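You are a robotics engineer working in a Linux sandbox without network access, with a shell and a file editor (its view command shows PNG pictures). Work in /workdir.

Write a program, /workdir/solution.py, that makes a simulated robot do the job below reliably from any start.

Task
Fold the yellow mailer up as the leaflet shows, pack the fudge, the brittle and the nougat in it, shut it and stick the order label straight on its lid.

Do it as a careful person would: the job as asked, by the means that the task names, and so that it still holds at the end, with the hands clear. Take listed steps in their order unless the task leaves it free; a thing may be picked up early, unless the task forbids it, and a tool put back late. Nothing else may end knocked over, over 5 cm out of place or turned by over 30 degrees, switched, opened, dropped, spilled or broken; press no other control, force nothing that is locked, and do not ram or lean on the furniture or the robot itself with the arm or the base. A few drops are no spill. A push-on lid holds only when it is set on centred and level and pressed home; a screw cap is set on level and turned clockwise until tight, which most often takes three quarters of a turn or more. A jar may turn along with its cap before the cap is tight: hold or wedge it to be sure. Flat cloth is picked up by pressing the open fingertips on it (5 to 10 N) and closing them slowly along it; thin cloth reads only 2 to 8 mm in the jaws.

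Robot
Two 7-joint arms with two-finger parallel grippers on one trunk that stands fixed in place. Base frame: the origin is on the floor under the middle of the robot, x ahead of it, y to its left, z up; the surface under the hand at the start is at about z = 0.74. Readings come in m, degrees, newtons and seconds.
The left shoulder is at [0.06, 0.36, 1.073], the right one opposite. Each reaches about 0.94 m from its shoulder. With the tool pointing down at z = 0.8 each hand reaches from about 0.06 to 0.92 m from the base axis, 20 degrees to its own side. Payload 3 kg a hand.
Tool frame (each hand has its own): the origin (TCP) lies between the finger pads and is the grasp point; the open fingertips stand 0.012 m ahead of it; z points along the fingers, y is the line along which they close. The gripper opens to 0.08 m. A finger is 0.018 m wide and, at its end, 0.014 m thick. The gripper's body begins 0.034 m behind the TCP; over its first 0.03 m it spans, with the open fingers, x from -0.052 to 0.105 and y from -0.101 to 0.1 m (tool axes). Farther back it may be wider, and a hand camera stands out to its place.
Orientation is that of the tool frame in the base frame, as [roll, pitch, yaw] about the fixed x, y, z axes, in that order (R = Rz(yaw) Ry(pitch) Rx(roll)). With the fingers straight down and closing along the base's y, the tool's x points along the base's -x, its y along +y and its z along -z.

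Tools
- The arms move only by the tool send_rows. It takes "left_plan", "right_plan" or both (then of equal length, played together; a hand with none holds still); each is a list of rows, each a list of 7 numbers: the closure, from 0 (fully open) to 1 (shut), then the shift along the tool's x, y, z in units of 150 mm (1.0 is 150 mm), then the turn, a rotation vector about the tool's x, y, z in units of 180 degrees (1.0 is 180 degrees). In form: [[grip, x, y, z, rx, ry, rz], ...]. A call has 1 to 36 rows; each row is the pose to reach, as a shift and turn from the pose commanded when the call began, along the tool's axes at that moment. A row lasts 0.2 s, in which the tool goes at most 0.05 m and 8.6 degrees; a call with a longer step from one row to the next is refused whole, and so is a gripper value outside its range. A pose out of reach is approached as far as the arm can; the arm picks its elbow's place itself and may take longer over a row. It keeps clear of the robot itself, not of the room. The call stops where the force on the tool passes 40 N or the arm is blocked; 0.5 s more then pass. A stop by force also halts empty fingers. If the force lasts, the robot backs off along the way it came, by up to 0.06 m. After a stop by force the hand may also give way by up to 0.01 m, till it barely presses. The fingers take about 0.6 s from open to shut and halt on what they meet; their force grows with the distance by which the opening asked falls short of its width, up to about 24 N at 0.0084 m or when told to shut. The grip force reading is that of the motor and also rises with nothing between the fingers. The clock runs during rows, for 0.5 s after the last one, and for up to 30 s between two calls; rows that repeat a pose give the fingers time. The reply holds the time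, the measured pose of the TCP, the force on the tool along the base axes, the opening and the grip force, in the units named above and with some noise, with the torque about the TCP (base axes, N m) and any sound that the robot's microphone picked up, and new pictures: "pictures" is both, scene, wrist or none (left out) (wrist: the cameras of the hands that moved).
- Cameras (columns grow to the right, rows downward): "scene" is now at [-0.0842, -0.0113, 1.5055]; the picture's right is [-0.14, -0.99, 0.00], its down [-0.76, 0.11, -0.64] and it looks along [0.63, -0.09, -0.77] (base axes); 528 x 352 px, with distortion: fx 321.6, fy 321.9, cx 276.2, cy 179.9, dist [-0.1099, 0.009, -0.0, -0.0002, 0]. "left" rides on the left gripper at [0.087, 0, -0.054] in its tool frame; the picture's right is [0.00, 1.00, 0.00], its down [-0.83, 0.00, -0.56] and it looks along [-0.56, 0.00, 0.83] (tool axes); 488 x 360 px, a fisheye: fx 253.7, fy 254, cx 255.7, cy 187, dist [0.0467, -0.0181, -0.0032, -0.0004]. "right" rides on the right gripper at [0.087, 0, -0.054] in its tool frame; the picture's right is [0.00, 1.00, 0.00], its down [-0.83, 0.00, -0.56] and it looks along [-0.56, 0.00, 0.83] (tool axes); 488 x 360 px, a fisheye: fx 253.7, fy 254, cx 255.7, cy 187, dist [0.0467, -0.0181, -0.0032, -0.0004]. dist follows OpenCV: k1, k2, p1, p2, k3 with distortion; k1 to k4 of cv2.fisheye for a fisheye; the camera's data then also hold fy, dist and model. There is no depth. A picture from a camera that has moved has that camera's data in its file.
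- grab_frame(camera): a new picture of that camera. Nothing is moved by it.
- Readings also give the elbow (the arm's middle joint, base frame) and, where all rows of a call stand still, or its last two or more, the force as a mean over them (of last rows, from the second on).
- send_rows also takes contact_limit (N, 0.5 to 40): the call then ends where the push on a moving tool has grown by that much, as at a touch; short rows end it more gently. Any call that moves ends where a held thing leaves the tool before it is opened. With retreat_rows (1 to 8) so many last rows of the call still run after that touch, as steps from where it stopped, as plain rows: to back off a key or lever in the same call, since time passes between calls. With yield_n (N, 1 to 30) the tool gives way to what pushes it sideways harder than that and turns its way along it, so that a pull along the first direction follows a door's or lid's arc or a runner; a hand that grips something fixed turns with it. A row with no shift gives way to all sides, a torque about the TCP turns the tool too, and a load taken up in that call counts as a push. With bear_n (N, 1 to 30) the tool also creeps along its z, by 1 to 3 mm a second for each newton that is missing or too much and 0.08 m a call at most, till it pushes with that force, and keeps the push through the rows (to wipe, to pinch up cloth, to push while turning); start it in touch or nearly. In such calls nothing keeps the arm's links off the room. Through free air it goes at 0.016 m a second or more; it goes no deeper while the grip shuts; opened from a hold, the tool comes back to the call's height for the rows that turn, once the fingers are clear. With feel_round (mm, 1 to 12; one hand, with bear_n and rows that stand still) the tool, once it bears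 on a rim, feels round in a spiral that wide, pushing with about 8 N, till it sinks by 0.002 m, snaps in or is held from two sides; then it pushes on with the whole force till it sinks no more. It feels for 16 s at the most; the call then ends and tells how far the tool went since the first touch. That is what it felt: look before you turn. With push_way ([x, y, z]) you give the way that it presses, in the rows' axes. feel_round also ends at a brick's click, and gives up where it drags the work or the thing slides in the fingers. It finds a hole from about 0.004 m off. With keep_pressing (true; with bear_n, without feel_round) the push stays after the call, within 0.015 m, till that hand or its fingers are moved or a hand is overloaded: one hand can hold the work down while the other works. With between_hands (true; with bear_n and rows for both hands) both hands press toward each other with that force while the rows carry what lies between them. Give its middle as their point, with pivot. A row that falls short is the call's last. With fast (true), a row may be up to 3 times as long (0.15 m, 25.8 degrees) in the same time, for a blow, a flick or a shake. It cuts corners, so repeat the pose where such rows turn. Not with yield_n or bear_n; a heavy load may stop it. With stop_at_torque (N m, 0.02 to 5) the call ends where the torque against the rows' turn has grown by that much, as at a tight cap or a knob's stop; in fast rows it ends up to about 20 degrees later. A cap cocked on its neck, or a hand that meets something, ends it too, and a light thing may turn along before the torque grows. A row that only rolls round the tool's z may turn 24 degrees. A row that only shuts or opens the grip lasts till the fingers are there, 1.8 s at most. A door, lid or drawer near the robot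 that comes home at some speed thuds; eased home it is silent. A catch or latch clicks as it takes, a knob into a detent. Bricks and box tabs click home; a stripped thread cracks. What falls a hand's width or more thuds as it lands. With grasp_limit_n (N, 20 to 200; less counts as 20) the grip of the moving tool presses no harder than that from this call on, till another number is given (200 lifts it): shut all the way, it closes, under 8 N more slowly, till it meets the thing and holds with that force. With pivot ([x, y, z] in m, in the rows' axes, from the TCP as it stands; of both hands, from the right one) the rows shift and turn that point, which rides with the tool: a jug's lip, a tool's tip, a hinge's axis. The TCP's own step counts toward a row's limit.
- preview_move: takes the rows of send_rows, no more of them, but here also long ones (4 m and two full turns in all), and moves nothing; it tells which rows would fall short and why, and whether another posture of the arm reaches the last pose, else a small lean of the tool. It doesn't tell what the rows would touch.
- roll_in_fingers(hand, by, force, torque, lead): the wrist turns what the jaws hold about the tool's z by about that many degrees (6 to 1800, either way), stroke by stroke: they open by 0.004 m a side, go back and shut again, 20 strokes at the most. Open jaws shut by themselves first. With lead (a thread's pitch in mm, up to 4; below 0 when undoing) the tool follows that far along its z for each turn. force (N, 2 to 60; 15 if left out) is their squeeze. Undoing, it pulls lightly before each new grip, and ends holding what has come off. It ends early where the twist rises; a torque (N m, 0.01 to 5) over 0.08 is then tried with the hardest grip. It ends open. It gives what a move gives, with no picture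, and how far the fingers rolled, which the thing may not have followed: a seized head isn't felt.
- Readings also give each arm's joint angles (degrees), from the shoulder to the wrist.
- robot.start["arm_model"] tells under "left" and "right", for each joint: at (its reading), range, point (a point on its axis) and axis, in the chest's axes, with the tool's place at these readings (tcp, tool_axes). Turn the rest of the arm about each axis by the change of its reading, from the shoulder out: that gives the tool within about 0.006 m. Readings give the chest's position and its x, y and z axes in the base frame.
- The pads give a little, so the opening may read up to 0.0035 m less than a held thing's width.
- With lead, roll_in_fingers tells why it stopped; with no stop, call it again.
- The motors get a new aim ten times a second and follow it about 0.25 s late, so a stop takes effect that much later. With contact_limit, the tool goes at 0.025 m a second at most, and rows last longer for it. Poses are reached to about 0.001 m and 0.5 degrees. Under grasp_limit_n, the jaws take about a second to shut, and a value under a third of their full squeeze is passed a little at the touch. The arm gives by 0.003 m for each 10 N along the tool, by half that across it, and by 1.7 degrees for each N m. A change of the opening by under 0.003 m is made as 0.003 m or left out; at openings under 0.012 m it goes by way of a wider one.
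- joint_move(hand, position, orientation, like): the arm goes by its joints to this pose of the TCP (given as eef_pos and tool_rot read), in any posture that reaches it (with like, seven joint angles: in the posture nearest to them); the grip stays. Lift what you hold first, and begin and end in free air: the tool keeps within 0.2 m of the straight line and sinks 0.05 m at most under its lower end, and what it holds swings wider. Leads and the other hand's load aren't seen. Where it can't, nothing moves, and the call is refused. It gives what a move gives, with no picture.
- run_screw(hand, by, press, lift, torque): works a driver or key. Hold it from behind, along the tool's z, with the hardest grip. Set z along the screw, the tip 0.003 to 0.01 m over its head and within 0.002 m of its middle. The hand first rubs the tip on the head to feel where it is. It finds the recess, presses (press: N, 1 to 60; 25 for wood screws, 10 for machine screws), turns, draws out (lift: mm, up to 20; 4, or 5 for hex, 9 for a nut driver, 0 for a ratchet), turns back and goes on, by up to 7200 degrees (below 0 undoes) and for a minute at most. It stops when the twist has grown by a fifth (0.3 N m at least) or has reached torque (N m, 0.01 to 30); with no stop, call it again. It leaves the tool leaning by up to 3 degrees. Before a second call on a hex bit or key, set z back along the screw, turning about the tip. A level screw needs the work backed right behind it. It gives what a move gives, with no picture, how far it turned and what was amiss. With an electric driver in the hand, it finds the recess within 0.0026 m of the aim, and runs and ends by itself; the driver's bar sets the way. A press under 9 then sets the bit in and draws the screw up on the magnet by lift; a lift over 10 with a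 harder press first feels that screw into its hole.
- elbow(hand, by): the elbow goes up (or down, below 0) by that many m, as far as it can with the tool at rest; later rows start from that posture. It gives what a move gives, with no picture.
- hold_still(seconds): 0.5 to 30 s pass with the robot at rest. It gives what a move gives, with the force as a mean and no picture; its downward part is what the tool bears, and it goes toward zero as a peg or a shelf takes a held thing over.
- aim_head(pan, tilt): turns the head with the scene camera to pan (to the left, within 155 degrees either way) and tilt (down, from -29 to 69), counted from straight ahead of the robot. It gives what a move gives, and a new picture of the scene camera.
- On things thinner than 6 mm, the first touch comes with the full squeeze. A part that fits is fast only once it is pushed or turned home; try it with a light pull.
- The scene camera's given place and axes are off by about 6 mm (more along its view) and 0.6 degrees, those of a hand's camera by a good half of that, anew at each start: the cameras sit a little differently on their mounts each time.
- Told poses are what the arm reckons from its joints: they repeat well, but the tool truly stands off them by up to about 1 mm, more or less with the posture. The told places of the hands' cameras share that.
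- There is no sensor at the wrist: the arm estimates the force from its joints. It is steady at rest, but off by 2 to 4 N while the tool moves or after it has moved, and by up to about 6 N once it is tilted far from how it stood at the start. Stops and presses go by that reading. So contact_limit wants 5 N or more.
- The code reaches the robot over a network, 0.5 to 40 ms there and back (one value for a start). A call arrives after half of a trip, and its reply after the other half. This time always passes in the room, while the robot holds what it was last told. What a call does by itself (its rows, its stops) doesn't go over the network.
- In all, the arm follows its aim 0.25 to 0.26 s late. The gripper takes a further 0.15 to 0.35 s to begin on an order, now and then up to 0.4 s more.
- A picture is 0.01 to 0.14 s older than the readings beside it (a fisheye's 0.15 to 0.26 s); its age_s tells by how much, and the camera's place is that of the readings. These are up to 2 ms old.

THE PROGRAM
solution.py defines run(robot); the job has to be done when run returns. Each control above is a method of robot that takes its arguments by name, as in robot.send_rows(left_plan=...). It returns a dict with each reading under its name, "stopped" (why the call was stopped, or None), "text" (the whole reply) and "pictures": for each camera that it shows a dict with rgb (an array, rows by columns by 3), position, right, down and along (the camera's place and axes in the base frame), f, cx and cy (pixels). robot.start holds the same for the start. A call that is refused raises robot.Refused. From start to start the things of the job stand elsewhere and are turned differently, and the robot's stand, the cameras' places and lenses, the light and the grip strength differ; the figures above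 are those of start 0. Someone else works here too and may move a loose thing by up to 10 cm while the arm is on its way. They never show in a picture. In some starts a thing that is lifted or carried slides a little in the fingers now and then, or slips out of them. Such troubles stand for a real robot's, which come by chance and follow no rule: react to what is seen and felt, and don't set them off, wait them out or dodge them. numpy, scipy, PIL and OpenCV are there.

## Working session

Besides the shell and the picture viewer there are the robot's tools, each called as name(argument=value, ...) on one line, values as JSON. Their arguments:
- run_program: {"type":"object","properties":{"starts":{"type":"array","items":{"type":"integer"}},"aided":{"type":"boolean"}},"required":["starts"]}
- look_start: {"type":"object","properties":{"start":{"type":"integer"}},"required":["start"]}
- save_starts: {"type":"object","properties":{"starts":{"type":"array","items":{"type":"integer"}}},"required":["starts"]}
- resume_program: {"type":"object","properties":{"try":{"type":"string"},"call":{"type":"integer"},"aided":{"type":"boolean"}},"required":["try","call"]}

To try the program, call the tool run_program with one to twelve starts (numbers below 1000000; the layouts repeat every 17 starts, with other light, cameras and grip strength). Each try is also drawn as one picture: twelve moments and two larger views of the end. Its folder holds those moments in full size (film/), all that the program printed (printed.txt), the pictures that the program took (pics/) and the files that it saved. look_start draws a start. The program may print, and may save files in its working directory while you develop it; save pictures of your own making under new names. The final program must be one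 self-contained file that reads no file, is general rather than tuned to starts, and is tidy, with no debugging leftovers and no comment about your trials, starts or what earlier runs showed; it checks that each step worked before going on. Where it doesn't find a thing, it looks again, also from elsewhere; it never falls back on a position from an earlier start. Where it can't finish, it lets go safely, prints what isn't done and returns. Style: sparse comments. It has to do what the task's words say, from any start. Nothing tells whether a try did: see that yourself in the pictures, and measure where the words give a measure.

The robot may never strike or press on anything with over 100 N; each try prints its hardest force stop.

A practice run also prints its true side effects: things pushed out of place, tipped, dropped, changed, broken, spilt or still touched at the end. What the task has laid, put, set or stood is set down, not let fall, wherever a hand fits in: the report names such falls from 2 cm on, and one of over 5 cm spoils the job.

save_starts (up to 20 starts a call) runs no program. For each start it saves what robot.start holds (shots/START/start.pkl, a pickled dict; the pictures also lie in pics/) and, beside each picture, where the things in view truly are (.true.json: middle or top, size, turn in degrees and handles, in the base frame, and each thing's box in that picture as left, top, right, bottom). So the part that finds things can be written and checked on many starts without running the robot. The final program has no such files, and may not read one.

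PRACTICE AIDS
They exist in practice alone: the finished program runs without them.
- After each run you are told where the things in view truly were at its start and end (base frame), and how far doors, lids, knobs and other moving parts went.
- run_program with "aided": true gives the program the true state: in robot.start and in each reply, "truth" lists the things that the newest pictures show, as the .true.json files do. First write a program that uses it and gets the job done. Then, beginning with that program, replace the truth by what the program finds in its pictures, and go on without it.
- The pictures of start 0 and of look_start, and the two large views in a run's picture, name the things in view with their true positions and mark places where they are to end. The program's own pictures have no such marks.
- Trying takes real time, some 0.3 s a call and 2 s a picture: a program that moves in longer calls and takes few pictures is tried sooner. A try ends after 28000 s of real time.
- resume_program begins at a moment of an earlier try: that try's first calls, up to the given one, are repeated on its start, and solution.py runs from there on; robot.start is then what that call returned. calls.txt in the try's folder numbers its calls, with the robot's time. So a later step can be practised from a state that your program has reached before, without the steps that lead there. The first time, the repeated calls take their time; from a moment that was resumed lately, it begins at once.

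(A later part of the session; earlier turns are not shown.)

```bash
cd /workdir; cat src/f_job.py
```

```text
HIGH = TABLE + 265
ASIDE = {hand: Pose((400, -480 * SIDE[hand], 1030), 180, gap=80) for hand in HANDS}


def span(name, low, high):
    return [{name: t} for t in arc(low, high, 7)]


def distances(places, points):
    return KDTree(points[:, :2]).query(places[:, :2])[0]


def apart(A, B):
    return np.linalg.norm(A.o - B.o) + 2.5 * abs(wrap(A.yaw - B.yaw))


def elbows_for(hand, frame):
    """Close to the shoulder, an arm needs its elbow out."""
    return np.interp(np.linalg.norm((frame.o - SHOULDER[hand])[:2]), (440, 520), (40, 0))


class Cell:
    """The arms and cameras, and what they have found out about the table."""

    def __init__(self, robot):
        self.robot, self.arms = robot, Arms(robot)
        self.mounts = {camera: np.zeros(7) for camera in ('scene', *HANDS)}
        self.box = self.table = self.label = self.holder = None
        self.sweets = {}

    def views(self, *cameras):
        self.arms.wait(0.5)
        return [View(self.robot.grab_frame(camera=camera)['pictures'][camera], self.mounts[camera]) for camera in cameras]

    def station(self, hand):
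        x, y, _ = self.box.frame.o if self.box else (500, 0, 0)
        return Pose((np.clip(x, 430, 590), y - 230 * SIDE[hand], HIGH), -90 * SIDE[hand], gap=80)

    def travel(self, targets, elbows=None, direct=False):
        """Takes hands up and apart, turns them where they have room, and brings them down on their targets."""
        a, ways = self.arms, {}

        def above(hand, pose, other):
            spread = max(0, 260 - SIDE[hand] * (other.p[1] - pose.p[1])) / len(targets)
            return [pose.but((0, 0, np.clip(HIGH - pose.p[2], 0, 40))),
                    Pose((pose.p[0], pose.p[1] - SIDE[hand] * spread, max(pose.p[2], HIGH)), pose.az, gap=pose.gap)]

        def leg(first, **options):
            moving = {hand: way[first:first + 2] for hand, way in ways.items() if any(
                np.linalg.norm(q.p - a.aim[hand].p) + abs(wrap(q.az - a.aim[hand].az)) > 0.1 for q in way[first:first + 2])}
            if moving:
                a.play(moving, **options)
        for hand, target in targets.items():
            now, other = a.aim[hand], OTHER[hand]
            if now.p[2] < HIGH - 5 and np.linalg.norm(now.p - target.p) < 40 and np.trace(now.R.T @ target.R) > 2.9:
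                ways[hand] = [now] * 5 + [target]
                continue
            near, over = above(hand, target, targets.get(other, a.aim[other]))
            turn_at = over if direct or abs(wrap(target.az - now.az)) < 30 else over.but(p=self.station(hand).p)
            ways[hand] = [*above(hand, now, a.aim[other]), turn_at, over, near, target]
        leg(0)
        leg(2, step=90, swing=20, fast=True)
        for hand in targets:
            if elbows is not None and a.aim[hand].p[2] > HIGH - 5:
                a.repose(hand, elbows)
        leg(4)
        for hand in targets if elbows is not None else ():
            a.correct(hand)

    def withdraw(self):
        """Lets go of whatever the fingers hold and draws both hands back, the one that holds the mailer last."""
        a = self.arms
        order = sorted(HANDS, key=lambda hand: (hand == self.holder, -a.aim[hand].p[2]))
        for hand in order:
            for _ in range(3):
                with suppress(Blocked):
                    pose = a.aim[hand]
                    if pose.p[2] < HIGH - 10:
                        u, v, _ = self.box.frame.local(pose.p)
                        off = self.box.frame.R @ (70 * np.sign(u) * (abs(u) > 112), 70 * np.sign(v) * (abs(v) > 72), 0)
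                        pose = pose.but((0, 0, 3), gap=np.clip(a.gap(hand) + 10, 22, 80))
                        off = off + (0, 0, 8) if off.any() and pose.p[2] > TABLE + 24 else -50 * pose.R[:, 2]
                        a.go(hand, *[pose] * 4, pose.but(off), pose.but(off + (0, 0, 75)), step=12)
                    break
        self.holder = None
        for hand in order:
            with suppress(Blocked):
                self.travel({hand: self.station(hand).but(az=a.aim[hand].az)})
            a.repose(hand, 25, self.station(hand))

    def let_go(self):
        if self.holder:
            hand, self.holder = self.holder, None
            release(self.arms, self.box.frame, hand)

    def persist(self, action, *arguments, tries=3):
        """Plays the action anew, from free hands, when it is cut short."""
        for _ in range(tries - 1):
            try:
                return action(*arguments)
            except Blocked as trouble:
                log('BLOCKED', trouble)
                self.withdraw()
        return action(*arguments)

    def watch(self, *guesses):
        def action():
            self.travel({hand: self.station(hand) for hand in HANDS if hand != self.holder})
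            self.look(*guesses)
        self.persist(action)

    def look(self, *guesses, cameras=('scene', *HANDS)):
        """Finds the mailer anew. Each guess lists the states that some of its creases may be in."""
        views = self.views(*(camera for camera in cameras if camera != self.holder))
        box, share = track(views, self.box, guesses)
        box, share = seen(self, views, guesses, box, share)
        if share < 0.5:
            raise Blocked('the mailer is not in sight')
        self.box = box

    def perform(self, gesture, *arguments, elbows=38):
        """Brings the hands to where a gesture begins, makes sure that the mailer is still there, and plays it."""
        for _ in range(4):
            B, rehearsal = self.box.frame, Rehearsal({self.holder: self.arms.aim[self.holder]} if self.holder else {})
            gesture(rehearsal, B, *arguments)
            firsts = {hand: next(step[hand] for step in rehearsal.steps if hand in step) for hand in rehearsal.aim if hand != self.holder}
            idle = {hand: self.station(hand) for hand in HANDS if hand != self.holder and hand not in firsts}
            self.travel({hand: pose for hand, pose in idle.items() if self.arms.aim[hand].p[2] < HIGH - 5})
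            self.travel(firsts, elbows)
            if not self.holder:
                self.look(cameras=('scene', *firsts))
            if apart(B, self.box.frame) > 40:
                raise Blocked('the mailer has been moved')
            if apart(B, self.box.frame) < 10:
                rep(self.arms, '== ' + gesture.__name__ + str(arguments))
                return gesture(self.arms, self.box.frame, *arguments)
        raise Blocked('the mailer does not lie still')

    def survey(self):
        """Finds the flat mailer, calibrates the cameras on it and maps the table."""
        for pan in (None, 0, 20, -20):
            self.travel(ASIDE, direct=True)
            if pan is not None:
                self.robot.aim_head(pan=pan, tilt=52)
            scene, = views = self.views('scene')
            self.box = find_blank(scene)
            if not self.box:
                continue
            x, y, _ = self.box.frame.world((0, 48, 0))
            for dx, dy, z, az, lean in ((-100, 150, 980, 170, 0), (0, 140, 1010, 0, -25), (0, 150, 960, 90, 0)):
                self.arms.play({hand: [Pose((np.clip(x, 480, 560) + dx, y - dy * SIDE[hand], z), -az * SIDE[hand], (lean, 0))]
                                for hand in HANDS}, step=90, swing=20, fast=True)
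                views += self.views(*HANDS)
            self.box, share = calibrate(views, self.box)
            self.table = Table(scene, self.box)
            self.label = find_label(scene, self.table.open)
            surveyed(self, views, share)
            if share > 0.85 and self.label:
                self.table.add_feeder(self.label)
                self.note_sweets([scene])
                return
        raise Failed('the mailer and the label feeder were not both found')

    def outside(self, points):
        u, v, _ = np.moveaxis(self.box.frame.local(points), -1, 0)
        return self.table.open(points) & ((abs(u) > 100) | (abs(v) > 62))

    def note_sweets(self, views, names=SWEETS):
        for name in names:
            for view in views:
                found = find_sweet(view, name, self.outside)
                if found:
                    self.sweets[name] = found
                    break

    def locate(self, name):
        """Finds a sweet with the head camera, else with the left hand's from round the mailer."""
        for x, y in ((None, None), (400, 480), (480, 330), (680, 330), (480, 0), (650, 0)):
            if x:
                self.travel({'left': Pose((x, y, HIGH + 25), 180, gap=80), 'right': ASIDE['right']})
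            self.sweets.pop(name, None)
            self.note_sweets(self.views('scene', 'left'), [name])
            if name in self.sweets:
                return
        raise Failed(f'the {name} is not to be found')

    def grips(self, name):
        """The ways to take a sweet, best first: cost, the hand's bearing and the width between the jaws."""
        F, ways = self.sweets[name], []
        card = np.vstack([face[0] for face in self.box.faces()])
        card = card[card[:, 2] > TABLE + 8]
        others = [G for other, G in self.sweets.items() if other != name]
        for turned in (0, 90, 180, 270):
            az, width = F.yaw + turned, SWEETS[name][2] if turned % 180 else 40
            pose = sweet_grip(F, az, 7, min(width + 26, 80))
            cost = Sweep(lambda a, _: a.go('left', pose.but(-F.o * (1, 1, 0)))).cost(self.table, F.o[None], 0, wanted=12, rim=0)[0]
            points = hand_points(pose)
            if len(card):
                cost += excess(-np.linalg.norm(points[:, None] - card, axis=2).min(), -30, 6)
            for G in others:
                cost += excess(-np.max(abs(G.local(points[-4:])[:, :2]) - (37, 20), 1).min(), -4, 2)
            ways.append((cost + 6 * (width > 40) + abs(wrist_turn('left', F.o, az)) / 300, az, width))
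        return sorted(ways)

    def take(self, name):
        """Looks at the sweet from right above it and picks it up. Returns the hand's bearing and the width held."""
        a = self.arms
        self.locate(name)
        for _ in range(5):
            F, (_, az, width) = self.sweets[name], self.grips(name)[0]
            hover = sweet_grip(F, az, 100, 80)
            if np.linalg.norm(a.aim['left'].p - hover.p) < 60 and abs(wrap(a.aim['left'].az - az)) < 45:
                a.go('left', hover)
            else:
                self.travel({'left': hover}, 12)
            view, = self.views('left')
            found = find_sweet(view, name, self.outside, ROOM.sub(*F.o[:2]), 130)
            sighted(self, name, view, found)
            if not found:
                self.locate(name)
                continue
            self.sweets[name] = found
            if np.linalg.norm(found.o - F.o) < 12 and abs(wrap(found.yaw - F.yaw, 180)) < 20:
                az += wrap(found.yaw - az, 90)
                pick(a, found, 'left', az, width)
                return az, width
        raise Blocked(f'the {name} does not lie still')

    def set_aside(self, name, taken, az, width):
        """Sets the held sweet down where it is clear of the points taken and easy to pick up again."""
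        here, places = self.sweets[name], spots(ROOM, np.arange(300, 760, 15), np.arange(100, 760, 15)).reshape(-1, 3)
        others = np.array([G.o for other, G in self.sweets.items() if other != name] + [(0, 0, 0)])
        reach = np.linalg.norm((places - SHOULDER['left'])[:, :2], axis=1)
        cost = (excess(-distances(places, taken), -130, 20) + excess(-distances(places, others), -110, 8) +
                excess(-self.table.room('edge', places), -55, 6) + excess(-self.table.room('leaflet', places), -140, 12) +
                excess(reach, 650, 20) + excess(-reach, -350, 20) + excess(-places[:, 1], -430, 120) +
                np.linalg.norm(places - here.o, axis=1) / 300)
        there = Frame(places[cost.argmin()], here.yaw)
        set_down(self.arms, there, 'left', az, width)
        self.sweets[name] = there

    def clear(self, taken):
        """Moves the sweets that lie near any of these points."""
        self.note_sweets(self.views('scene'), list(self.sweets))
        for name in sorted(self.sweets, key=lambda name: -self.sweets[name].o[1]):
            outline = self.sweets[name].world([(u, v, 0) for u in (-37, 0, 37) for v in (-20, 20)])
            if distances(outline, taken).min() < 28:
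                self.let_go()
                self.set_aside(name, taken, *self.take(name))

    def move_mailer(self, key, frames):
        self.let_go()
        if key:
            hand, side = key
            self.travel({OTHER[hand]: ASIDE[OTHER[hand]]})
            self.perform(pinch_front, hand, side, 8, 0, elbows=15)
            self.arms.go(hand, *[clamp(F, side) for F in frames[1:]], step=20, swing=6); rep(self.arms, 'dragged')
            self.box = self.box.but(frames[-1])
            release(self.arms, self.box.frame, hand)
            return self.watch()
        while frames:
            last = max([0] + [i for i, F in enumerate(frames) if apart(F, frames[0]) < 125 and abs(wrap(F.yaw - frames[0].yaw)) < 31])
            costs = {skew: Sweep(lambda a, _: shove(a, frames[0], frames[last], skew)).cost(self.table, ROOM.o[None], 0, wanted=20)[0] +
                     abs(skew) / 20 for skew in (-24, -12, 0, 12, 24)}
            self.perform(shove, frames[last], min(costs, key=costs.get), elbows=25)
            self.box, frames = self.box.but(frames[last]), frames[last + 1:]
            self.watch()

    def bring(self, goals):
        """Moves the mailer to where one of the goals has room, clears the sweets from there and returns the goal's key."""
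        def costs(frame):
            return {key: goal.cost_at(self.table, frame) for key, goal in goals.items()}
        enough = 1.5
        for _ in range(3):
            if min(costs(self.box.frame).values()) < enough:
                break
            holds = {None: Sweep(lambda a, B: None, self.box.folds)} if self.box.folds['front'] < 60 else {
                (hand, side): Sweep(lambda a, B: a.go(hand, clamp(B, side)), self.box.folds) for hand in HANDS for side in (1, -1)}
            hold, frames = plan_drag(self.table, self.box, goals.values(), holds)
            ends = costs(frames[-1])
            enough = min(ends.values()) + 2
            planned(self, hold, frames, ends, min(costs(self.box.frame).values()))
            if min(costs(self.box.frame).values()) > enough:
                self.clear(np.vstack([holds[hold].low_points(F) for F in frames] + [goals[min(ends, key=ends.get)].low_points(frames[-1])]))
                self.move_mailer(hold, frames)
        key = min(goals, key=costs(self.box.frame).get)
        self.clear(goals[key].low_points(self.box.frame))
        return key

    def hold(self, gesture, *arguments, hand, elbows=38):
        if self.holder != hand:
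            self.let_go()
            self.perform(gesture, *arguments, elbows=elbows)
            self.holder = hand
```

```bash
cd /workdir; for s in 18 25 30 32 33 38 39 41 44 45 46 48; do echo "--- $s"; grep -E "^(==|STOP|BLOCKED|corrected|####|count|click|latch)" runs/074_start$s/log.txt | awk '/^==/{g=$2; next} /^####/{next} /^count/{printf "%s ", $0; next} {s=$0; sub(/\(the readings.*measured one/,"",s); sub(/stopped in /,"",s); sub(/the force on the tool passed its limit at/,"F",s); print g" :: " substr(s,1,150)}'; echo; done | cut -c1-190
```

```text
--- 18
shove(<<run_path>.Frame :: STOP row 5 (left hand): F 40 N  off 20 74.2  <454,47 y-102 t0>  L[-89,-10,16] F[2.0,-2.0,2.6] g10.0/0 R[93,95,16] F[0.8,1.2,2.3] g0.0/21 l[6,28,17,146
shove(<<run_path>.Frame :: STOP row 7 (left hand): F 40 N  off 16 76.0  <464,56 y-113 t0>  L[-94,-1.0,17] F[1.2,-0.8,1.8] g0.0/0 R[93,99,16] F[0.7,-2.1,-0.1] g0.0/20 l[-3,31,23,
shove(<<run_path>.Frame :: STOP row 6 (left hand): F 40 N  off 16 77.7  <475,65 y-124 t0>  L[-97,5.9,16] F[1.8,-1.0,1.8] g0.0/0 R[92,100,16] F[-0.4,-1.4,-0.2] g0.0/20 l[-7,35,26
shove(<<run_path>.Frame :: BLOCKED row 6 (left hand): F 40 N 
shove(<<run_path>.Frame :: STOP row 6 (left hand): F 40 N  off 14 112.6  <488,67 y-129 t0>  L[-67,-36,17] F[0.8,-0.2,-0.2] g0.0/0 R[70,124,16] F[1.9,0.1,-2.2] g0.0/32 l[8,30,16,
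shove(<<run_path>.Frame :: STOP row 9 (left hand): F 40 N  off 19 114.8  <510,73 y-138 t0>  L[-81,-21,16] F[1.7,-1.5,1.2] g0.0/0 R[73,123,16] F[0.2,-0.4,-0.8] g0.0/32 l[3,34,18,
shove(<<run_path>.Frame :: STOP row 7 (left hand): F 40 N  off 19 132.6  <537,80 y-152 t0>  L[-45,-48,17] F[1.2,-0.4,-0.5] g4.0/0 R[41,144,16] F[0.0,0.7,0.8] g0.0/32 l[-1,35,20,
shove(<<run_path>.Frame :: STOP row 4 (left hand): F 40 N  off 21 133.7  <540,81 y-154 t0>  L[-55,-42,16] F[1.9,0.7,0.5] g0.0/0 R[42,146,16] F[0.0,0.1,-0.7] g0.0/32 l[-2,37,21,1
shove(<<run_path>.Frame :: STOP row 5 (left hand): F 40 N  off 12 135.3  <546,85 y-159 t0>  L[-68,-33,17] F[1.9,-0.9,2.0] g0.0/0 R[42,146,16] F[-0.1,0.6,-0.5] g0.0/33 l[-5,40,24
shove(<<run_path>.Frame :: BLOCKED row 5 (left hand): F 40 N 
crack_back('right',) :: STOP row 6 (left hand): F 40 N  off 17 240.0 bw=7 l=3 lfe=-27 rfe=-27 <549,85 y-160 t0>  L[0.1,-20,16] F[1.6,0.6,0.3] g70.0/0 R[-0.5,293,36] F[1.3,0.8
first_side(1, :: STOP row 3 (right hand): F 40 N  off 8 447.8 riw=100 rwt=73 lbe=-24 <567,72 y-88 t0>  L[-128,111,140] F[-0.4,-2.1,-0.2] g0.0/32 R[94,-27,31] F[0.7,1.7
second_side(-1, :: STOP row 3 (left hand): F 40 N  off 9 614.3 liw=95 lwt=76 <570,73 y-88 t0>  L[-94,-25,32] F[2.1,-1.1,4.1] g20.2/1 R[74,-60,44] F[1.3,-0.4,-2.5] g2.9/4
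count 0.97 count 1.87 count 3.05 
--- 25
crack_back('right',) :: STOP row 8 (right hand): F 40 N  off 4 138.1 fw=92 rfe=-34 lfe=-34 <548,90 y160 t0>  L[0.9,-24,23] F[-0.2,-0.1,-1.0] g70.1/0 R[1.2,305,12] F[-0.3,0.2,
crack_back('right',) :: STOP row 29 (left hand): F 40 N  off 9 163.5 bw=70 l=14 rfe=-34 lfe=-34 <552,91 y162 t2>  L[0.6,-21,17] F[0.7,0.1,1.3] g70.1/0 R[7.7,103,210] F[-0.6,0
fold_back('right', :: BLOCKED missed the grip
first_side(1, :: STOP row 4 (right hand): F 40 N  off 10 419.7 riw=94 rwt=72 lbe=-19 <538,147 y-95 t0>  L[-132,113,140] F[1.5,0.0,-0.3] g0.0/27 R[90,-25,32] F[-0.7,-0.
second_side(-1, :: STOP row 3 (left hand): F 40 N  off 7 580.6 liw=87 rwt=87 <539,32 y-95 t0>  L[-93,-26,30] F[1.7,1.5,-1.3] g20.3/0 R[74,-58,43] F[-0.5,0.5,-0.4] g2.9/3
count 1.03 count 1.96 count 3.00 
--- 30
shove(<<run_path>.Frame :: STOP row 5 (right hand): F 40 N  off 19 60.0  <450,-84 y-57 t0>  L[-64,125,17] F[-2.2,0.3,2.8] g0.0/19 R[73,-35,17] F[-0.2,-0.6,1.8] g10.0/0 l[16,36,1
shove(<<run_path>.Frame :: STOP row 3 (right hand): F 40 N  off 13 61.1  <450,-82 y-52 t0>  L[-63,127,17] F[-3.1,0.9,4.7] g0.0/18 R[78,-31,17] F[-0.9,-0.7,4.0] g0.0/0 l[17,35,16
shove(<<run_path>.Frame :: STOP row 9 (right hand): F 40 N  off 19 80.9  <487,-78 y-18 t0>  L[-23,147,17] F[-1.0,0.6,0.5] g0.0/19 R[20,-59,17] F[-0.1,0.2,1.6] g0.0/0 l[13,34,17,
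shove(<<run_path>.Frame :: STOP row 5 (right hand): F 40 N  off 19 82.3  <491,-77 y-13 t0>  L[-22,148,17] F[-0.4,1.8,0.2] g0.0/19 R[33,-55,17] F[0.7,-0.4,2.0] g0.0/0 l[16,32,15,
shove(<<run_path>.Frame :: STOP row 6 (right hand): F 40 N  off 13 84.0  <498,-75 y-7 t0>  L[-23,148,17] F[1.3,2.4,0.0] g0.0/19 R[54,-48,17] F[-0.0,-1.5,2.4] g0.0/0 l[20,31,12,1
shove(<<run_path>.Frame :: BLOCKED row 6 (right hand): F 40 N 
shove(<<run_path>.Frame :: STOP row 6 (right hand): F 40 N  off 17 140.0  <510,-75 y-4 t0>  L[-7.7,154,17] F[-0.3,1.0,0.3] g0.0/19 R[8.5,-57,17] F[-0.3,-0.6,5.1] g10.0/0 l[7,34,
crack_front('right',) :: STOP row 2 (left hand): F 40 N  off 8 192.9 fw=18 <517,-73 y-3 t0>  L[-25,32,18] F[2.2,2.5,0.3] g69.6/0 R[-26,-142,34] F[0.8,0.6,1.1] g0.0/19 l[13,41,
crack_back('left',) :: STOP row 5 (right hand): F 40 N  off 12 244.9 fw=93 lfe=-34 rfe=-34 <517,-77 y-3 t0>  L[-1.8,299,25] F[0.7,1.6,0.4] g0.0/19 R[0.0,-24,16] F[-1.2,0.5,6
crack_back('left',) :: STOP row 26 (right hand): F 40 N  off 10 293.7 fw=92 bw=3 rfe=-34 lfe=-34 <519,-76 y-3 t0>  L[-2.4,265,128] F[-0.4,1.7,0.6] g0.0/18 R[0.6,-25,16] F[-0
crack_back('left',) :: STOP row 6 (right hand): F 40 N  off 20 304.0 bw=4 rfe=-34 lfe=-34 <519,-82 y-2 t0>  L[2.3,299,34] F[1.9,2.9,0.2] g40.0/0 R[1.6,-17,16] F[-1.2,-0.5,6.
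crack_back('left',) :: STOP row 2 (right hand): F 40 N  off 9 340.8 bw=4 rfe=-34 lfe=-34 <519,-83 y-2 t0>  L[1.0,298,13] F[1.3,2.4,0.0] g0.0/18 R[1.2,-24,16] F[0.9,0.3,2.2] 
crack_back('left',) :: STOP row 9 (right hand): F 40 N  off 16 353.6 bw=3 rfe=-34 lfe=-34 <519,-89 y-2 t0>  L[-0.4,284,57] F[0.9,1.5,1.0] g40.0/0 R[1.1,-16,16] F[-1.5,-0.5,5
crack_back('left',) :: STOP row 11 (right hand): F 40 N  off 8 390.6 bw=9 l=5 rfe=-34 lfe=-34 <519,-90 y-2 t0>  L[-1.1,292,59] F[2.0,3.6,0.1] g0.0/16 R[2.4,-24,16] F[-0.2,0.
crack_back('left',) :: STOP row 5 (right hand): F 40 N  off 1 399.0 bw=4 rfe=-34 lfe=-34 <520,-90 y-2 t0>  L[-2.0,308,21] F[1.6,1.7,0.8] g40.0/0 R[1.4,-22,16] F[-0.3,0.3,3.0
crack_back('left',) :: BLOCKED row 5 (right hand): F 40 N 
crack_back('left',) :: STOP row 5 (right hand): F 40 N  off 18 450.2 bw=8 rfe=-34 lfe=-34 <520,-91 y-2 t0>  L[0.2,294,27] F[1.6,2.1,1.1] g40.0/0 R[0.9,-22,16] F[-0.7,3.1,5.9
crack_back('left',) :: STOP row 4 (right hand): F 40 N  off 15 451.4 bw=12 l=3 rfe=-34 lfe=-34 <520,-95 y-2 t0>  L[-0.9,286,50] F[0.6,2.6,0.5] g40.0/0 R[2.5,-19,16] F[0.2,0.
count 1.11 count 2.45 count 3.12 
--- 32
 :: STOP row 4 (left hand): the force on the tool changed by as much as was asked; the commanded pose now lies on the row's line, as far along as the tool
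 :: BLOCKED row 4 (left hand): the force on the tool changed by as much as was asked; the commanded pose now lies on the row's line, as far along as the t
crack_back('left',) :: STOP row 5 (left hand): F 40 N  off 2 207.5 fw=92 rfe=-33 lfe=-33 <548,-55 y14 t0>  L[-2.1,307,13] F[-1.1,-1.0,-0.3] g0.0/0 R[0.7,-26,23] F[0.0,-1.5,0
crack_back('left',) :: STOP row 6 (left hand): F 40 N  off 4 209.1 fw=92 rfe=-33 lfe=-33 <548,-55 y14 t0>  L[0.2,302,13] F[-0.4,0.2,0.4] g0.0/0 R[0.8,-26,23] F[0.3,-1.4,0.6]
first_side(1, :: STOP row 4 (right hand): the held thing left the tool; the commanded pose is now the measured one off 1 439.0 riw=103 rwt=71 lbe=-20 l=7 <534,36 y-87 
first_side(1, :: STOP row 3 (right hand): F 40 N  off 9 443.9 riw=95 rwt=72 lbe=-20 l=7 <535,30 y-87 t0>  L[-130,115,140] F[-1.0,0.3,0.4] g0.0/29 R[90,-26,32] F[0.8,-0
first_side(1, :: STOP row 3 (right hand): F 40 N  off 12 453.4 riw=99 rwt=71 lbe=-20 l=7 <537,32 y-87 t0>  L[-129,113,140] F[-2.0,-0.1,-0.4] g0.0/28 R[91,-27,32] F[0.0
second_side(-1, :: STOP row 2 (left hand): F 40 N  off 8 631.7 liw=94 lwt=76 <539,33 y-88 t0>  L[-94,-25,32] F[2.6,0.2,-0.1] g20.1/0 R[72,-59,44] F[0.9,0.3,0.8] g3.0/37 
count 1.09 count 1.93 count 3.08 
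--- 33
shove(<<run_path>.Frame :: STOP row 5 (right hand): F 40 N  off 14 86.4  <538,-69 y-29 t0>  L[-41,134,16] F[-2.7,1.3,0.5] g0.0/30 R[29,-63,16] F[-1.3,-0.8,0.2] g10.1/0 l[10,39,1
second_side(-1, :: STOP row 3 (left hand): F 40 N  off 8 600.7 liw=100 lwt=73 <551,71 y-91 t0>  L[-94,-25,31] F[-1.6,-1.9,2.8] g20.3/0 R[73,-59,43] F[0.9,-1.7,2.0] g2.8/
second_side(-1, :: STOP row 3 (left hand): F 40 N  off 11 609.1 liw=99 lwt=73 <551,72 y-91 t0>  L[-93,-24,31] F[-1.0,-2.1,3.2] g17.4/1 R[73,-59,43] F[-0.7,0.7,-1.0] g2.8
pinch_front('left', :: BLOCKED missed the grip
count -0.09 count 1.00 count 1.89 count 2.97 
--- 38
shove(<<run_path>.Frame :: STOP row 10 (left hand): F 40 N  off 20 82.5  <582,134 y-166 t0>  L[-46,-50,16] F[4.1,1.6,5.0] g0.0/0 R[31,146,17] F[0.6,-0.2,0.9] g0.0/30 l[-16,42,29
crack_back('right',) :: STOP row 22 (left hand): F 40 N  off 9 239.7 tf=4 bw=13 l=11 rfe=-32 lfe=-32 <585,82 y163 t3>  L[0.9,-24,18] F[2.0,0.4,4.0] g69.3/0 R[0.3,277,111] F[-
first_side(1, :: STOP row 3 (right hand): F 40 N  off 9 515.9 rwt=75 lbe=-19 <541,64 y-93 t0>  L[-130,115,140] F[1.4,-1.4,0.6] g0.0/30 R[90,-25,32] F[1.3,-0.4,3.7] g20
first_side(1, :: STOP row 5 (left hand): the force on the tool changed by as much as was asked; the commanded pose now lies on the row's line, as far along as the tool
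second_side(-1, :: STOP row 2 (left hand): F 40 N  off 8 662.6 liw=109 lwt=70 <544,68 y-94 t0>  L[-96,-26,32] F[2.0,0.4,2.5] g20.5/0 R[72,-59,43] F[2.3,0.5,1.5] g2.6/38 
second_side(-1, :: STOP row 3 (left hand): F 40 N  off 12 671.4 liw=103 lwt=71 <543,69 y-94 t0>  L[-94,-24,32] F[3.6,-0.2,0.8] g15.5/1 R[72,-59,43] F[-0.8,-0.1,0.5] g3.0
count 1.00 pinch_front('left', :: STOP row 10 (left hand): the held thing left the tool; the commanded pose is now the measured one off 3 773.6  <544,40 y-88 t0>  L[-248,-44,42] F[2.8,
pinch_front('left', :: BLOCKED missed the grip
count 1.13 count 2.01 count 3.02 <lambda>() :: STOP row 5 (right hand): F 40 N  off 5 1047.1  <543,40 y-89 t0>  R[288,114,94] F[1.5,1.0,1.1] g0.3/20 l[1,-33,-20,155,-13,57,-9] r[-37,40,44,12
<lambda>() :: BLOCKED row 5 (right hand): F 40 N 
<lambda>() :: STOP row 9 (right hand): F 40 N  off 15 1049.4  <543,40 y-89 t0>  R[318,140,102] F[2.8,1.1,2.7] g22.1/0 l[1,-33,-20,155,-13,57,-9] r[-38,41,43,116,105

--- 39
crack_back('right',) :: STOP row 12 (left hand): F 40 N  off 12 214.7 rfe=-33 lfe=-33 <580,139 y-165 t0>  L[0.4,-23,16] F[-0.3,1.7,-1.0] g70.2/0 R[-1.8,294,60] F[0.4,1.2,-0.9
crack_back('right',) :: STOP row 5 (left hand): F 40 N  off 17 272.6 bw=7 l=3 rfe=-33 lfe=-33 <583,140 y-165 t0>  L[1.4,-21,16] F[-0.7,0.7,0.4] g69.9/0 R[-1.2,294,28] F[0.5,2
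first_side(1, :: STOP row 4 (right hand): the held thing left the tool; the commanded pose is now the measured one off 1 473.4 riw=111 rwt=69 lbe=-17 <539,70 y-92 t0> 
first_side(1, :: STOP row 3 (right hand): F 40 N  off 9 478.3 riw=105 rwt=70 lbe=-17 <540,67 y-93 t0>  L[-127,110,140] F[-0.8,-1.3,1.1] g0.0/25 R[94,-26,32] F[0.1,-0.4
first_side(1, :: STOP row 4 (right hand): F 40 N  off 13 487.1 riw=99 rwt=68 lbe=-17 <540,64 y-92 t0>  L[-129,112,140] F[-0.5,-1.1,0.1] g0.0/25 R[90,-27,32] F[0.9,-0.2
first_side(1, :: STOP row 3 (right hand): the held thing left the tool; the commanded pose is now the measured one off 1 490.5 riw=108 rwt=70 lbe=-17 <541,65 y-92 t0> 
first_side(1, :: STOP row 6 (right hand): the held thing left the tool; the commanded pose is now the measured one off 1 491.9 riw=110 rwt=70 lbe=-17 <540,67 y-92 t0> 
second_side(-1, :: STOP row 3 (left hand): F 40 N  off 7 609.1 liw=85 lwt=94 rwt=87 <541,66 y-92 t0>  L[-95,-24,30] F[1.1,0.5,0.4] g20.4/0 R[72,-60,43] F[0.5,1.2,0.6] g3
count 0.95 count 1.90 count 2.96 
--- 41
first_side(1, :: STOP row 4 (right hand): the held thing left the tool; the commanded pose is now the measured one off 0 429.2 riw=111 rwt=70 lbe=-19 <565,-31 y-88 t0>
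count 0.99 count 1.95 count 3.00 
--- 44
shove(<<run_path>.Frame :: STOP row 11 (right hand): F 40 N  off 21 101.8  <560,-107 y-55 t0>  L[-96,91,16] F[0.2,0.3,-0.1] g0.0/29 R[97,5.0,17] F[0.2,0.2,1.3] g6.4/0 l[32,40,2,
shove(<<run_path>.Frame :: STOP row 5 (right hand): F 40 N  off 20 119.9  <572,-113 y-46 t0>  L[-62,130,16] F[-0.8,1.5,0.4] g0.0/33 R[51,-47,16] F[-0.0,0.7,1.5] g10.0/0 l[24,46,
shove(<<run_path>.Frame :: STOP row 14 (right hand): F 40 N  off 8 123.4  <613,-122 y-30 t0>  L[-65,130,16] F[-0.4,0.6,0.7] g0.0/33 R[82,-22,16] F[-0.0,-0.1,1.7] g0.0/0 l[30,44,
first_side(1, :: STOP row 2 (right hand): F 40 N  off 9 470.3 riw=100 rwt=67 lbe=-14 <564,1 y-89 t0>  L[-130,112,141] F[-1.5,1.3,-0.6] g0.0/33 R[91,-26,32] F[-1.1,0.3,
first_side(1, :: STOP row 2 (right hand): F 40 N  off 12 479.9 riw=100 rwt=67 lbe=-14 <565,1 y-89 t0>  L[-130,111,140] F[-2.1,-0.2,0.2] g0.0/34 R[91,-26,32] F[-1.6,0.7
first_side(1, :: STOP row 6 (right hand): the held thing left the tool; the commanded pose is now the measured one off 1 494.5 riw=113 rwt=67 lbe=-14 <566,5 y-89 t0>  
first_side(1, :: STOP row 3 (right hand): F 40 N  off 12 497.9 riw=99 rwt=68 lbe=-14 <566,0 y-88 t0>  L[-129,112,141] F[-2.4,0.6,0.4] g0.0/33 R[90,-29,32] F[0.1,-1.1,6
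first_side(1, :: STOP row 3 (right hand): the held thing left the tool; the commanded pose is now the measured one off 1 501.4 rwt=76 lbe=-14 <564,0 y-88 t0>  L[-129,1
second_side(-1, :: STOP row 3 (left hand): F 40 N  off 8 652.4 liw=97 lwt=75 <567,3 y-89 t0>  L[-94,-25,31] F[-1.6,0.4,3.1] g20.0/0 R[72,-59,43] F[-0.8,0.8,-0.1] g2.8/43
second_side(-1, :: STOP row 3 (left hand): F 40 N  off 12 661.0 liw=96 lwt=73 <567,3 y-89 t0>  L[-92,-25,31] F[0.4,-0.0,0.8] g20.4/1 R[72,-59,43] F[-1.9,0.2,0.5] g2.8/43
second_side(-1, :: STOP row 6 (left hand): the force on the tool changed by as much as was asked; the commanded pose now lies on the row's line, as far along as the tool
count 1.02 count 1.97 count 3.03 
--- 45
 :: BLOCKED missed the grip
first_side(1, :: STOP row 3 (right hand): F 40 N  off 9 427.3 riw=93 rwt=73 lbe=-17 <539,20 y-90 t0>  L[-130,114,141] F[1.8,0.5,0.4] g0.0/23 R[90,-26,32] F[1.7,-1.5,1.
first_side(1, :: STOP row 3 (right hand): the held thing left the tool; the commanded pose is now the measured one off 1 431.3 riw=108 rwt=70 lbe=-17 <540,22 y-91 t0> 
second_side(-1, :: STOP row 3 (left hand): F 40 N  off 6 556.2 liw=87 <541,25 y-90 t0>  L[-94,-24,29] F[0.1,0.2,1.5] g20.5/0 R[73,-60,43] F[1.3,-0.4,0.3] g2.8/29 l[29,28
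count 1.04 count 1.95 count 2.92 
--- 46
 :: STOP row 5 (left hand): the force on the tool changed by as much as was asked; the commanded pose now lies on the row's line, as far along as the tool
 :: corrected left [-2.6,-1.1,-2.8]
count 0.99 count 1.97 count 3.04 
--- 48
 :: BLOCKED missed the grip
shove(<<run_path>.Frame :: STOP row 9 (right hand): F 40 N  off 15 113.9  <544,3 y-59 t0>  L[-82,108,16] F[-0.8,1.2,-0.9] g0.0/33 R[89,-15,16] F[0.2,0.3,0.2] g4.2/0 l[12,37,10,1
shove(<<run_path>.Frame :: STOP row 10 (right hand): F 40 N  off 21 136.5  <569,-13 y-18 t0>  L[-34,149,16] F[-1.1,-1.0,-0.9] g0.0/32 R[55,-43,16] F[-0.6,0.1,1.6] g0.0/0 l[14,35
second_side(-1, :: STOP row 3 (left hand): F 40 N  off 9 615.8 liw=102 lwt=72 rwt=87 <550,72 y-95 t0>  L[-95,-25,32] F[0.9,-1.5,5.1] g20.2/0 R[72,-60,43] F[0.5,-0.4,0.5]
second_side(-1, :: STOP row 3 (left hand): F 40 N  off 12 624.3 liw=98 lwt=74 rwt=87 <550,72 y-95 t0>  L[-93,-23,32] F[3.7,-2.4,3.0] g16.6/1 R[72,-60,44] F[-4.4,0.9,-2.0
second_side(-1, :: STOP row 4 (left hand): the held thing left the tool; the commanded pose is now the measured one off 1 636.4 liw=110 lwt=70 rwt=87 <550,73 y-95 t0>  L
second_side(-1, :: STOP row 10 (left hand): F 40 N  off 15 640.1 liw=110 lwt=71 rwt=87 <551,72 y-96 t0>  L[-95,-26,34] F[0.2,-2.1,5.2] g9.1/41 R[74,-59,44] F[2.2,0.4,0.9
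second_side(-1, :: STOP row 3 (left hand): F 40 N  off 9 643.7 liw=87 rwt=87 <551,72 y-96 t0>  L[-94,-27,29] F[-0.3,-2.3,4.3] g20.3/0 R[73,-59,44] F[-0.6,0.4,-1.4] g2.9/
count 1.07 count 1.90 count 2.97 
```

```bash
cd /workdir; cat src/g_steps.py | sed -n 1,197p; cat dev/dbg.py; cat mk; cat dev/check.py
```

```text
LABEL_PLACE = 24, 0
STRIP = ('outer', 'top', 'inner')


def ears(wall, t):
    return {(wall + ' ear', side): t for side in (1, -1)}


def strip(side, *angles):
    return dict(zip([(name, side) for name in STRIP], angles))


def edge_angle(folds):
    """How steeply the flap's edge stands over the back wall's crease."""
    angles = np.cumsum([folds[name] for name in ('back', 'lid', 'flap')])
    return heading([(59.5, 114.3, 52.8) @ f(angles) for f in (cos, sin)])


def lid_lean(folds):
    return folds['back'] + folds['lid'] - 90


def wall_gestures(hand):
    def play(a, B):
        crack_front(a, B, OTHER[hand])
        raise_front(a, B, OTHER[hand])
        crack_back(a, B, hand)
        raise_back(a, B, hand)
        fold_back(a, B, hand)
    return Sweep(play, {'front': 0}, 90 + 90 * SIDE[hand], 16, (510, 700, 120))


def side_gestures(side, folds):
    def play(a, B):
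        pinch_front(a, B, HAND[-side], -side)
        for gesture in (back_ear, front_ear, lean_lid):
            gesture(a, B, side)
        (first_side if side > 0 else second_side)(a, B, side, {**folds, **strip(side, 0, 0, 0)})
    return Sweep(play, folds, -90, 4, (535, 570, 35))


def lid_gestures(folds):
    def play(a, B):
        for side in (1, -1):
            pinch_side(a, B, -side)
            turn_wing(a, B, side)
            squeeze_wing(a, B, side)
        bend_flap(a, B, 1)
        shut_lid(a, B, 1)
        lay_label(a, B.sub(*LABEL_PLACE))
    return Sweep(play, folds, -90, 4, (535, 570, 35))


class Job(Cell):
    def until(self, done, attempt, *guesses, tries=4):
        """Repeats the attempt until the mailer is seen to be as it should."""
        for n in range(tries):
            if done(self.box.folds):
                return
            try:
                attempt(self.box.folds, n)
            except Blocked as trouble:
                log('BLOCKED', trouble)
                self.withdraw()
            self.watch(*guesses)
        if not done(self.box.folds):
            raise Failed('the card does not stay folded')

    def place_for_walls(self):
        return self.bring({hand: wall_gestures(hand) for hand in HANDS})

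    def fold_front_wall(self):
        def attempt(folds, n):
            hand = OTHER[self.place_for_walls()]
            if folds['front'] < 10:
                self.perform(crack_front, hand, elbows=42)
                raise_front(self.arms, self.box.frame, hand)
            else:
                self.perform(raise_front, hand, folds['front'], elbows=42)
        self.until(lambda folds: folds['front'] > 75, attempt,
                   [{'front': t, **ears('front', -26 * (t > 80))} for t in arc(0, 98, 7)])

    def fold_back_wall(self):
        tops = iter((153, 157, 160, 160, 160, 160))

        def attempt(folds, n):
            hand, edge = self.place_for_walls(), edge_angle(folds)
            if edge > 18:
                self.perform(fold_back, hand, edge - 6, next(tops), elbows=12)
            elif edge > 4:
                self.perform(raise_back, hand, edge, elbows=18)
            else:
                self.perform(crack_back, hand, elbows=18)
                raise_back(self.arms, self.box.frame, hand)
        self.until(lambda folds: folds['back'] > 76, attempt,
                   [{'back': t, 'lid': 6 * (t > 10), **ears('back', -20 * (t > 78))} for t in arc(0, 98, 3.5)], tries=6)

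    def place(self, goal):
        self.persist(lambda: (self.watch(), self.bring({None: goal})))

    def fold_side_walls(self):
        for side in (1, -1):
            self.place(side_gestures(side, self.box.folds))
            self.fold_side(side)
        self.let_go()
        self.place(lid_gestures(self.box.folds))

    def fold_side(self, side):
        def hold():
            self.hold(pinch_front, HAND[-side], -side, hand=HAND[-side], elbows=52)

        def lean_back(limit):
            def attempt(folds, n):
                hold()
                self.perform(lean_lid, side, lid_lean(folds), 27 + 6 * n)
            self.until(lambda folds: lid_lean(folds) < limit, attempt, span('lid', -21, 14))

        def turn_in(name, gesture, elbows, *guesses):
            def attempt(folds, n):
                hold()
                self.perform(gesture, side, elbows=elbows)
            self.until(lambda folds: folds[name, side] > 50, attempt, [{(name, side): t} for t in (-28, -14, 80)], *guesses)
        if side < 0:
            lean_back(2)
        clicks = self.arms.clicks
        for _ in range(3):
            if self.box.folds['outer', side] < 75:
                turn_in('back ear', back_ear, 52, span('back', 70, 91))
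                turn_in('front ear', front_ear, 36)
            if self.box.folds['outer', side] < 30:
                lean_back(3)
            try:
                hold()
                self.perform(first_side if side > 0 else second_side, side, self.box.folds)
                self.holder = self.holder if side < 0 else None
            except Blocked as trouble:
                log('BLOCKED', trouble)
                self.withdraw()
            if self.arms.clicks > clicks:
                upright = ('front', 'back', ('front ear', side), ('back ear', side))
                self.box = self.box.but(folds={**strip(side, 90, 90, 90), **dict.fromkeys(upright, 90)})
                return self.watch(span('lid', -21, 14))
            self.arms.wait(20)
            self.watch([strip(side, t, k, k) for t in arc(0, 90, 10) for k in (0, 25, 50, 65, 85)], span('back', 70, 91))
        raise Failed('a side wall does not latch')

    def pack(self, name, u, count):
        for _ in range(5):
            try:
                self.travel({'right': self.station('right')})
                self.look()
                az, width = self.take(name)
                if width > 40:
                    self.set_aside(name, self.box.frame.o[None], az, width)
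                    continue
                put_in(self.arms, self.box.frame, 'left', u)
            except Blocked as trouble:
                log('BLOCKED', trouble)
                self.withdraw()
                self.watch()
                self.persist(self.travel, {'left': self.box.frame.pose((0, -45, 170), -90, gap=80)})
            packed(self, name)
            if count_packed(*self.views('left'), self.box.frame) > count - 0.5:
                del self.sweets[name]
                return
        raise Failed(f'the {name} keeps slipping away')

    def pack_sweets(self):
        for n, (name, u) in enumerate(zip(SWEETS, (43, -43, 0))):
            self.pack(name, u, n + 1)

    def shut(self):
        for side in (-1, 1):
            def wing(folds, n):
                self.hold(pinch_side, -side, hand=HAND[-side])
                if folds['wing', side] < 45:
                    self.perform(turn_wing, side, lid_lean(folds), max(folds['wing', side], 0))
                self.perform(squeeze_wing, side)
            self.until(lambda folds: folds['wing', side] > 74, wing, [{('wing', side): t} for t in (0, 28, 56, 91)], span('lid', -21, 14))

        def flap(folds, n):
            self.hold(pinch_side, -1, hand='left')
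            self.perform(bend_flap, 1, lid_lean(folds), folds['flap'])

        def lid(folds, n):
            if folds['lid'] > 68:
                self.perform(press_lid, 1, folds['lid'] - 4)
            else:
                self.hold(pinch_side, -1, hand='left')
                self.perform(shut_lid, 1, lid_lean(folds))
                self.holder = None
        self.until(lambda folds: folds['flap'] > 45, flap, [{'lid': t, 'flap': k} for t in arc(-28, 7, 7) for k in arc(0, 84, 12)])
        self.until(lambda folds: folds['lid'] > 78, lid, [{'lid': t, 'flap': 88 if t > 70 else 60} for t in arc(-21, 91, 7)])
        self.box = self.box.but(folds=dict.fromkeys(self.box.folds, 90))


import pickle, time, traceback
CAP=1250; LOG=[]; KNOWN={}; DATA=[]; T0=time.time(); TRUST=True
def log(*a):
    LOG.append(' '.join(str(x) for x in a)); open('log.txt','w').write('\n'.join(LOG)+'\n')
def short(n): return ''.join(w[0] for w in n[14:].split())
KEY={'front':'fw','back':'bw','lid':'l','flap':'tf'}
for s_,n_ in ((1,'r'),(-1,'l')): KEY.update({(k_,s_):n_+v_ for k_,v_ in (('front ear','fe'),('back ear','be'),('wing','lw'),('outer','ow'),('top','wt'),('inner','iw'))})
def note(r):
    for t in r.get('truth') or []: KNOWN[t['name']]=t
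def angs(r): return {short(t['name']):t['now'] for t in r.get('truth') or [] if 'now' in t}
def frame_of(t): return Frame((t['centre'][0]*1000,t['centre'][1]*1000,740),t['yaw'])
def fmt(v): return '['+','.join('%.0f'%x if abs(x)>=9.5 else '%.1f'%x for x in v)+']'
def rep(a,tag):
    if not isinstance(a,Arms): return
    tag=re.sub(r'\{.*\}','',tag); tag=re.sub(r'np.float64\((-?\d+)\.\d*\)',r'\1',re.sub(r'<[^>]*object[^>]*>','',tag)); r=a.reply; note(r); t=KNOWN.get('yellow mailer'); s=''; F=frame_of(t) if t else ROOM
    for h in HANDS:
        p=F.local(a.measured(h).p)
        if p[2]<240: s+=f" {h[0].upper()}{fmt(p)} F{fmt(np.array(r[h+'_contact_force'])@F.R)} g{a.gap(h):.1f}/{r[h+'_grip_force']:.0f}"
    if tag[:2] in('==','ST'): s+=''.join(' '+h[0]+str([round(q) for q in r[h+'_joint angles']]).replace(' ','') for h in HANDS if h+'_joint angles' in r)
    extra=[l[:200] for l in r['text'].split('\n') if 'as far as' in l or 'heard' in l]
    log(tag,r['time_s'],' '.join(f'{k}={v:.0f}' for k,v in angs(r).items() if abs(v)>2.4 and abs(v-90)>2.4),f"<{F.o[0]:.0f},{F.o[1]:.0f} y{F.yaw:.0f} t{t['tilt']}>" if t else '',s,*extra)
class Spy:
    def __init__(s,robot): s.r=robot; s.start=robot.start; s.Refused=robot.Refused; s.fresh={}; s.n=0; note(robot.start)
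    def __getattr__(s,name):
        def call(**k):
            r=getattr(s.r,name)(**k); note(r); s.n+=1
            if r.get('time_s',0)>CAP and not hasattr(Spy,'capped'): Spy.capped=1; raise Failed('cap')
            if name!='grab_frame': s.fresh={}
            s.fresh.update(angs(r)); return r
        return call
def keep(c,kind,views,**more):
    DATA.append(dict(kind=kind,views=[(v.picture,v.mount.copy()) for v in views],known=dict(KNOWN),fresh=dict(c.robot.fresh),t=c.arms.reply['time_s'],**more))
    pickle.dump(DATA[-1],open('look%03d.pkl'%len(DATA),'wb'))
def miss(f,name,span=360):
    return fmt([*frame_of(KNOWN[name]).local(f.o)[:2],wrap(f.yaw-KNOWN[name]['yaw'],span)]) if f and name in KNOWN else (f and fmt([*f.o[:2],f.yaw]))
def seen(c,views,guesses,box,share):
    keep(c,'look',views,guesses=guesses,prior=(c.box.frame.o,c.box.frame.yaw,c.box.folds)); A=c.robot.fresh
    names={n for g in guesses for n in g[0]}|{n for n in KEY if abs(A.get(KEY[n],box.folds[n])-box.folds[n])>5}
    log(f'look#{len(DATA)} call {c.robot.n} t={c.arms.reply["time_s"]} rt={time.time()-T0:.0f} share={share:.2f}',miss(box.frame,'yellow mailer'),*[f"{KEY[n]}={box.folds[n]:.0f}/{A.get(KEY[n],np.nan):.0f}" for n in KEY if n in names])
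    if TRUST or not A: return box,share
    F=frame_of(KNOWN['yellow mailer'])
    return box.but(F if apart(F,box.frame)>6 else None,{n:A[KEY[n]] for n in KEY if abs(A.get(KEY[n],box.folds[n])-box.folds[n])>5}),1
def surveyed(c,views,share):
    keep(c,'survey',views); log('survey',c.arms.reply['time_s'],round(share,2),miss(c.box.frame,'yellow mailer'),miss(c.label,'order label'))
def preview(a,hand,*way):
    path=a.interpolate({hand:way},60,20)[hand]
    t=a.robot.preview_move(**{hand+'_plan':a.rows(hand,path[:36])})['text']; return f'{len(path)} '+t[:260].replace('\n',' ')

def sighted(c,name,view,found):
    keep(c,'sweet',[view],name=name); log(f'sweet#{len(DATA)}',name,miss(found,name,180))
def planned(c,hold,frames,costs,now):
    log(f'plan rt={time.time()-T0:.0f}',hold,len(frames),fmt([*frames[-1].o[:2],frames[-1].yaw]),min(costs,key=costs.get),'%.1f now %.1f'%(min(costs.values()),now))
def packed(c,name):
    w=c.views('left'); keep(c,'packed',w,name=name); log('count %.2f'%count_packed(w[0],c.box.frame))
    t=KNOWN.get(name)
    if t: B=frame_of(KNOWN['yellow mailer']); log('packed',name,fmt(B.local(1000*np.array(t['centre']))),round(wrap(t['yaw']-B.yaw,180)),t.get('tilt'))
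def labelled(c,view,found,share):
    keep(c,'label',[view]); log(f'label#{len(DATA)} share={share:.2f}',miss(found,'order label'),fmt([*c.box.frame.local(found.o)[:2],wrap(found.yaw-c.box.frame.yaw)]))
def state(c):
    fr=lambda f:(f.o,f.yaw)
    return dict(maps=c.table.maps,box=fr(c.box.frame),folds=c.box.folds,label=fr(c.label),sweets={k:fr(f) for k,f in c.sweets.items()},mounts=c.mounts)
def restore(c,d):
    c.table=Table.__new__(Table); c.table.maps=d['maps']; c.box=Mailer(Frame(*d['box']),d['folds']); c.label=Frame(*d['label'])
    c.sweets={k:Frame(*f) for k,f in d['sweets'].items()}; c.mounts=d['mounts']
FIRST,LAST,SAVED=0,6,None
def staged(c,steps):
    def wrapped(i,name,f):
        def g():
            f(); pickle.dump(state(c),open(f'cell{i}.pkl','wb')); log(f'#### {name} done, call {c.robot.n}, t={c.arms.reply["time_s"]}, rt={time.time()-T0:.0f}')
        return name,g
    if SAVED: restore(c,SAVED)
    return [wrapped(i,*s) for i,s in enumerate(steps) if FIRST<=i<=LAST]
#!/bin/bash
cd /workdir; cat src/a_motion.py src/b_vision.py src/b_vthings.py src/[c-z]_*.py dev/dbg.py "$@" > solution.py; python dev/check.py solution.py
import dis, builtins, types, sys
src=open(sys.argv[1]).read(); code=compile(src,'solution.py','exec'); ns={}; exec(code,ns); used=set()
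def walk(c):
    for i in dis.get_instructions(c):
        if i.opname in('LOAD_GLOBAL','LOAD_NAME'):
            used.add(i.argval)
            if i.opname=='LOAD_GLOBAL' and i.argval not in ns and not hasattr(builtins,i.argval): print('UNDEFINED',i.argval,'in',c.co_name)
    for k in c.co_consts:
        if isinstance(k,types.CodeType): walk(k)
walk(code)
if len(sys.argv)>2: print('unused:',[n for n in ns if n not in used and not n.startswith('__')])
```

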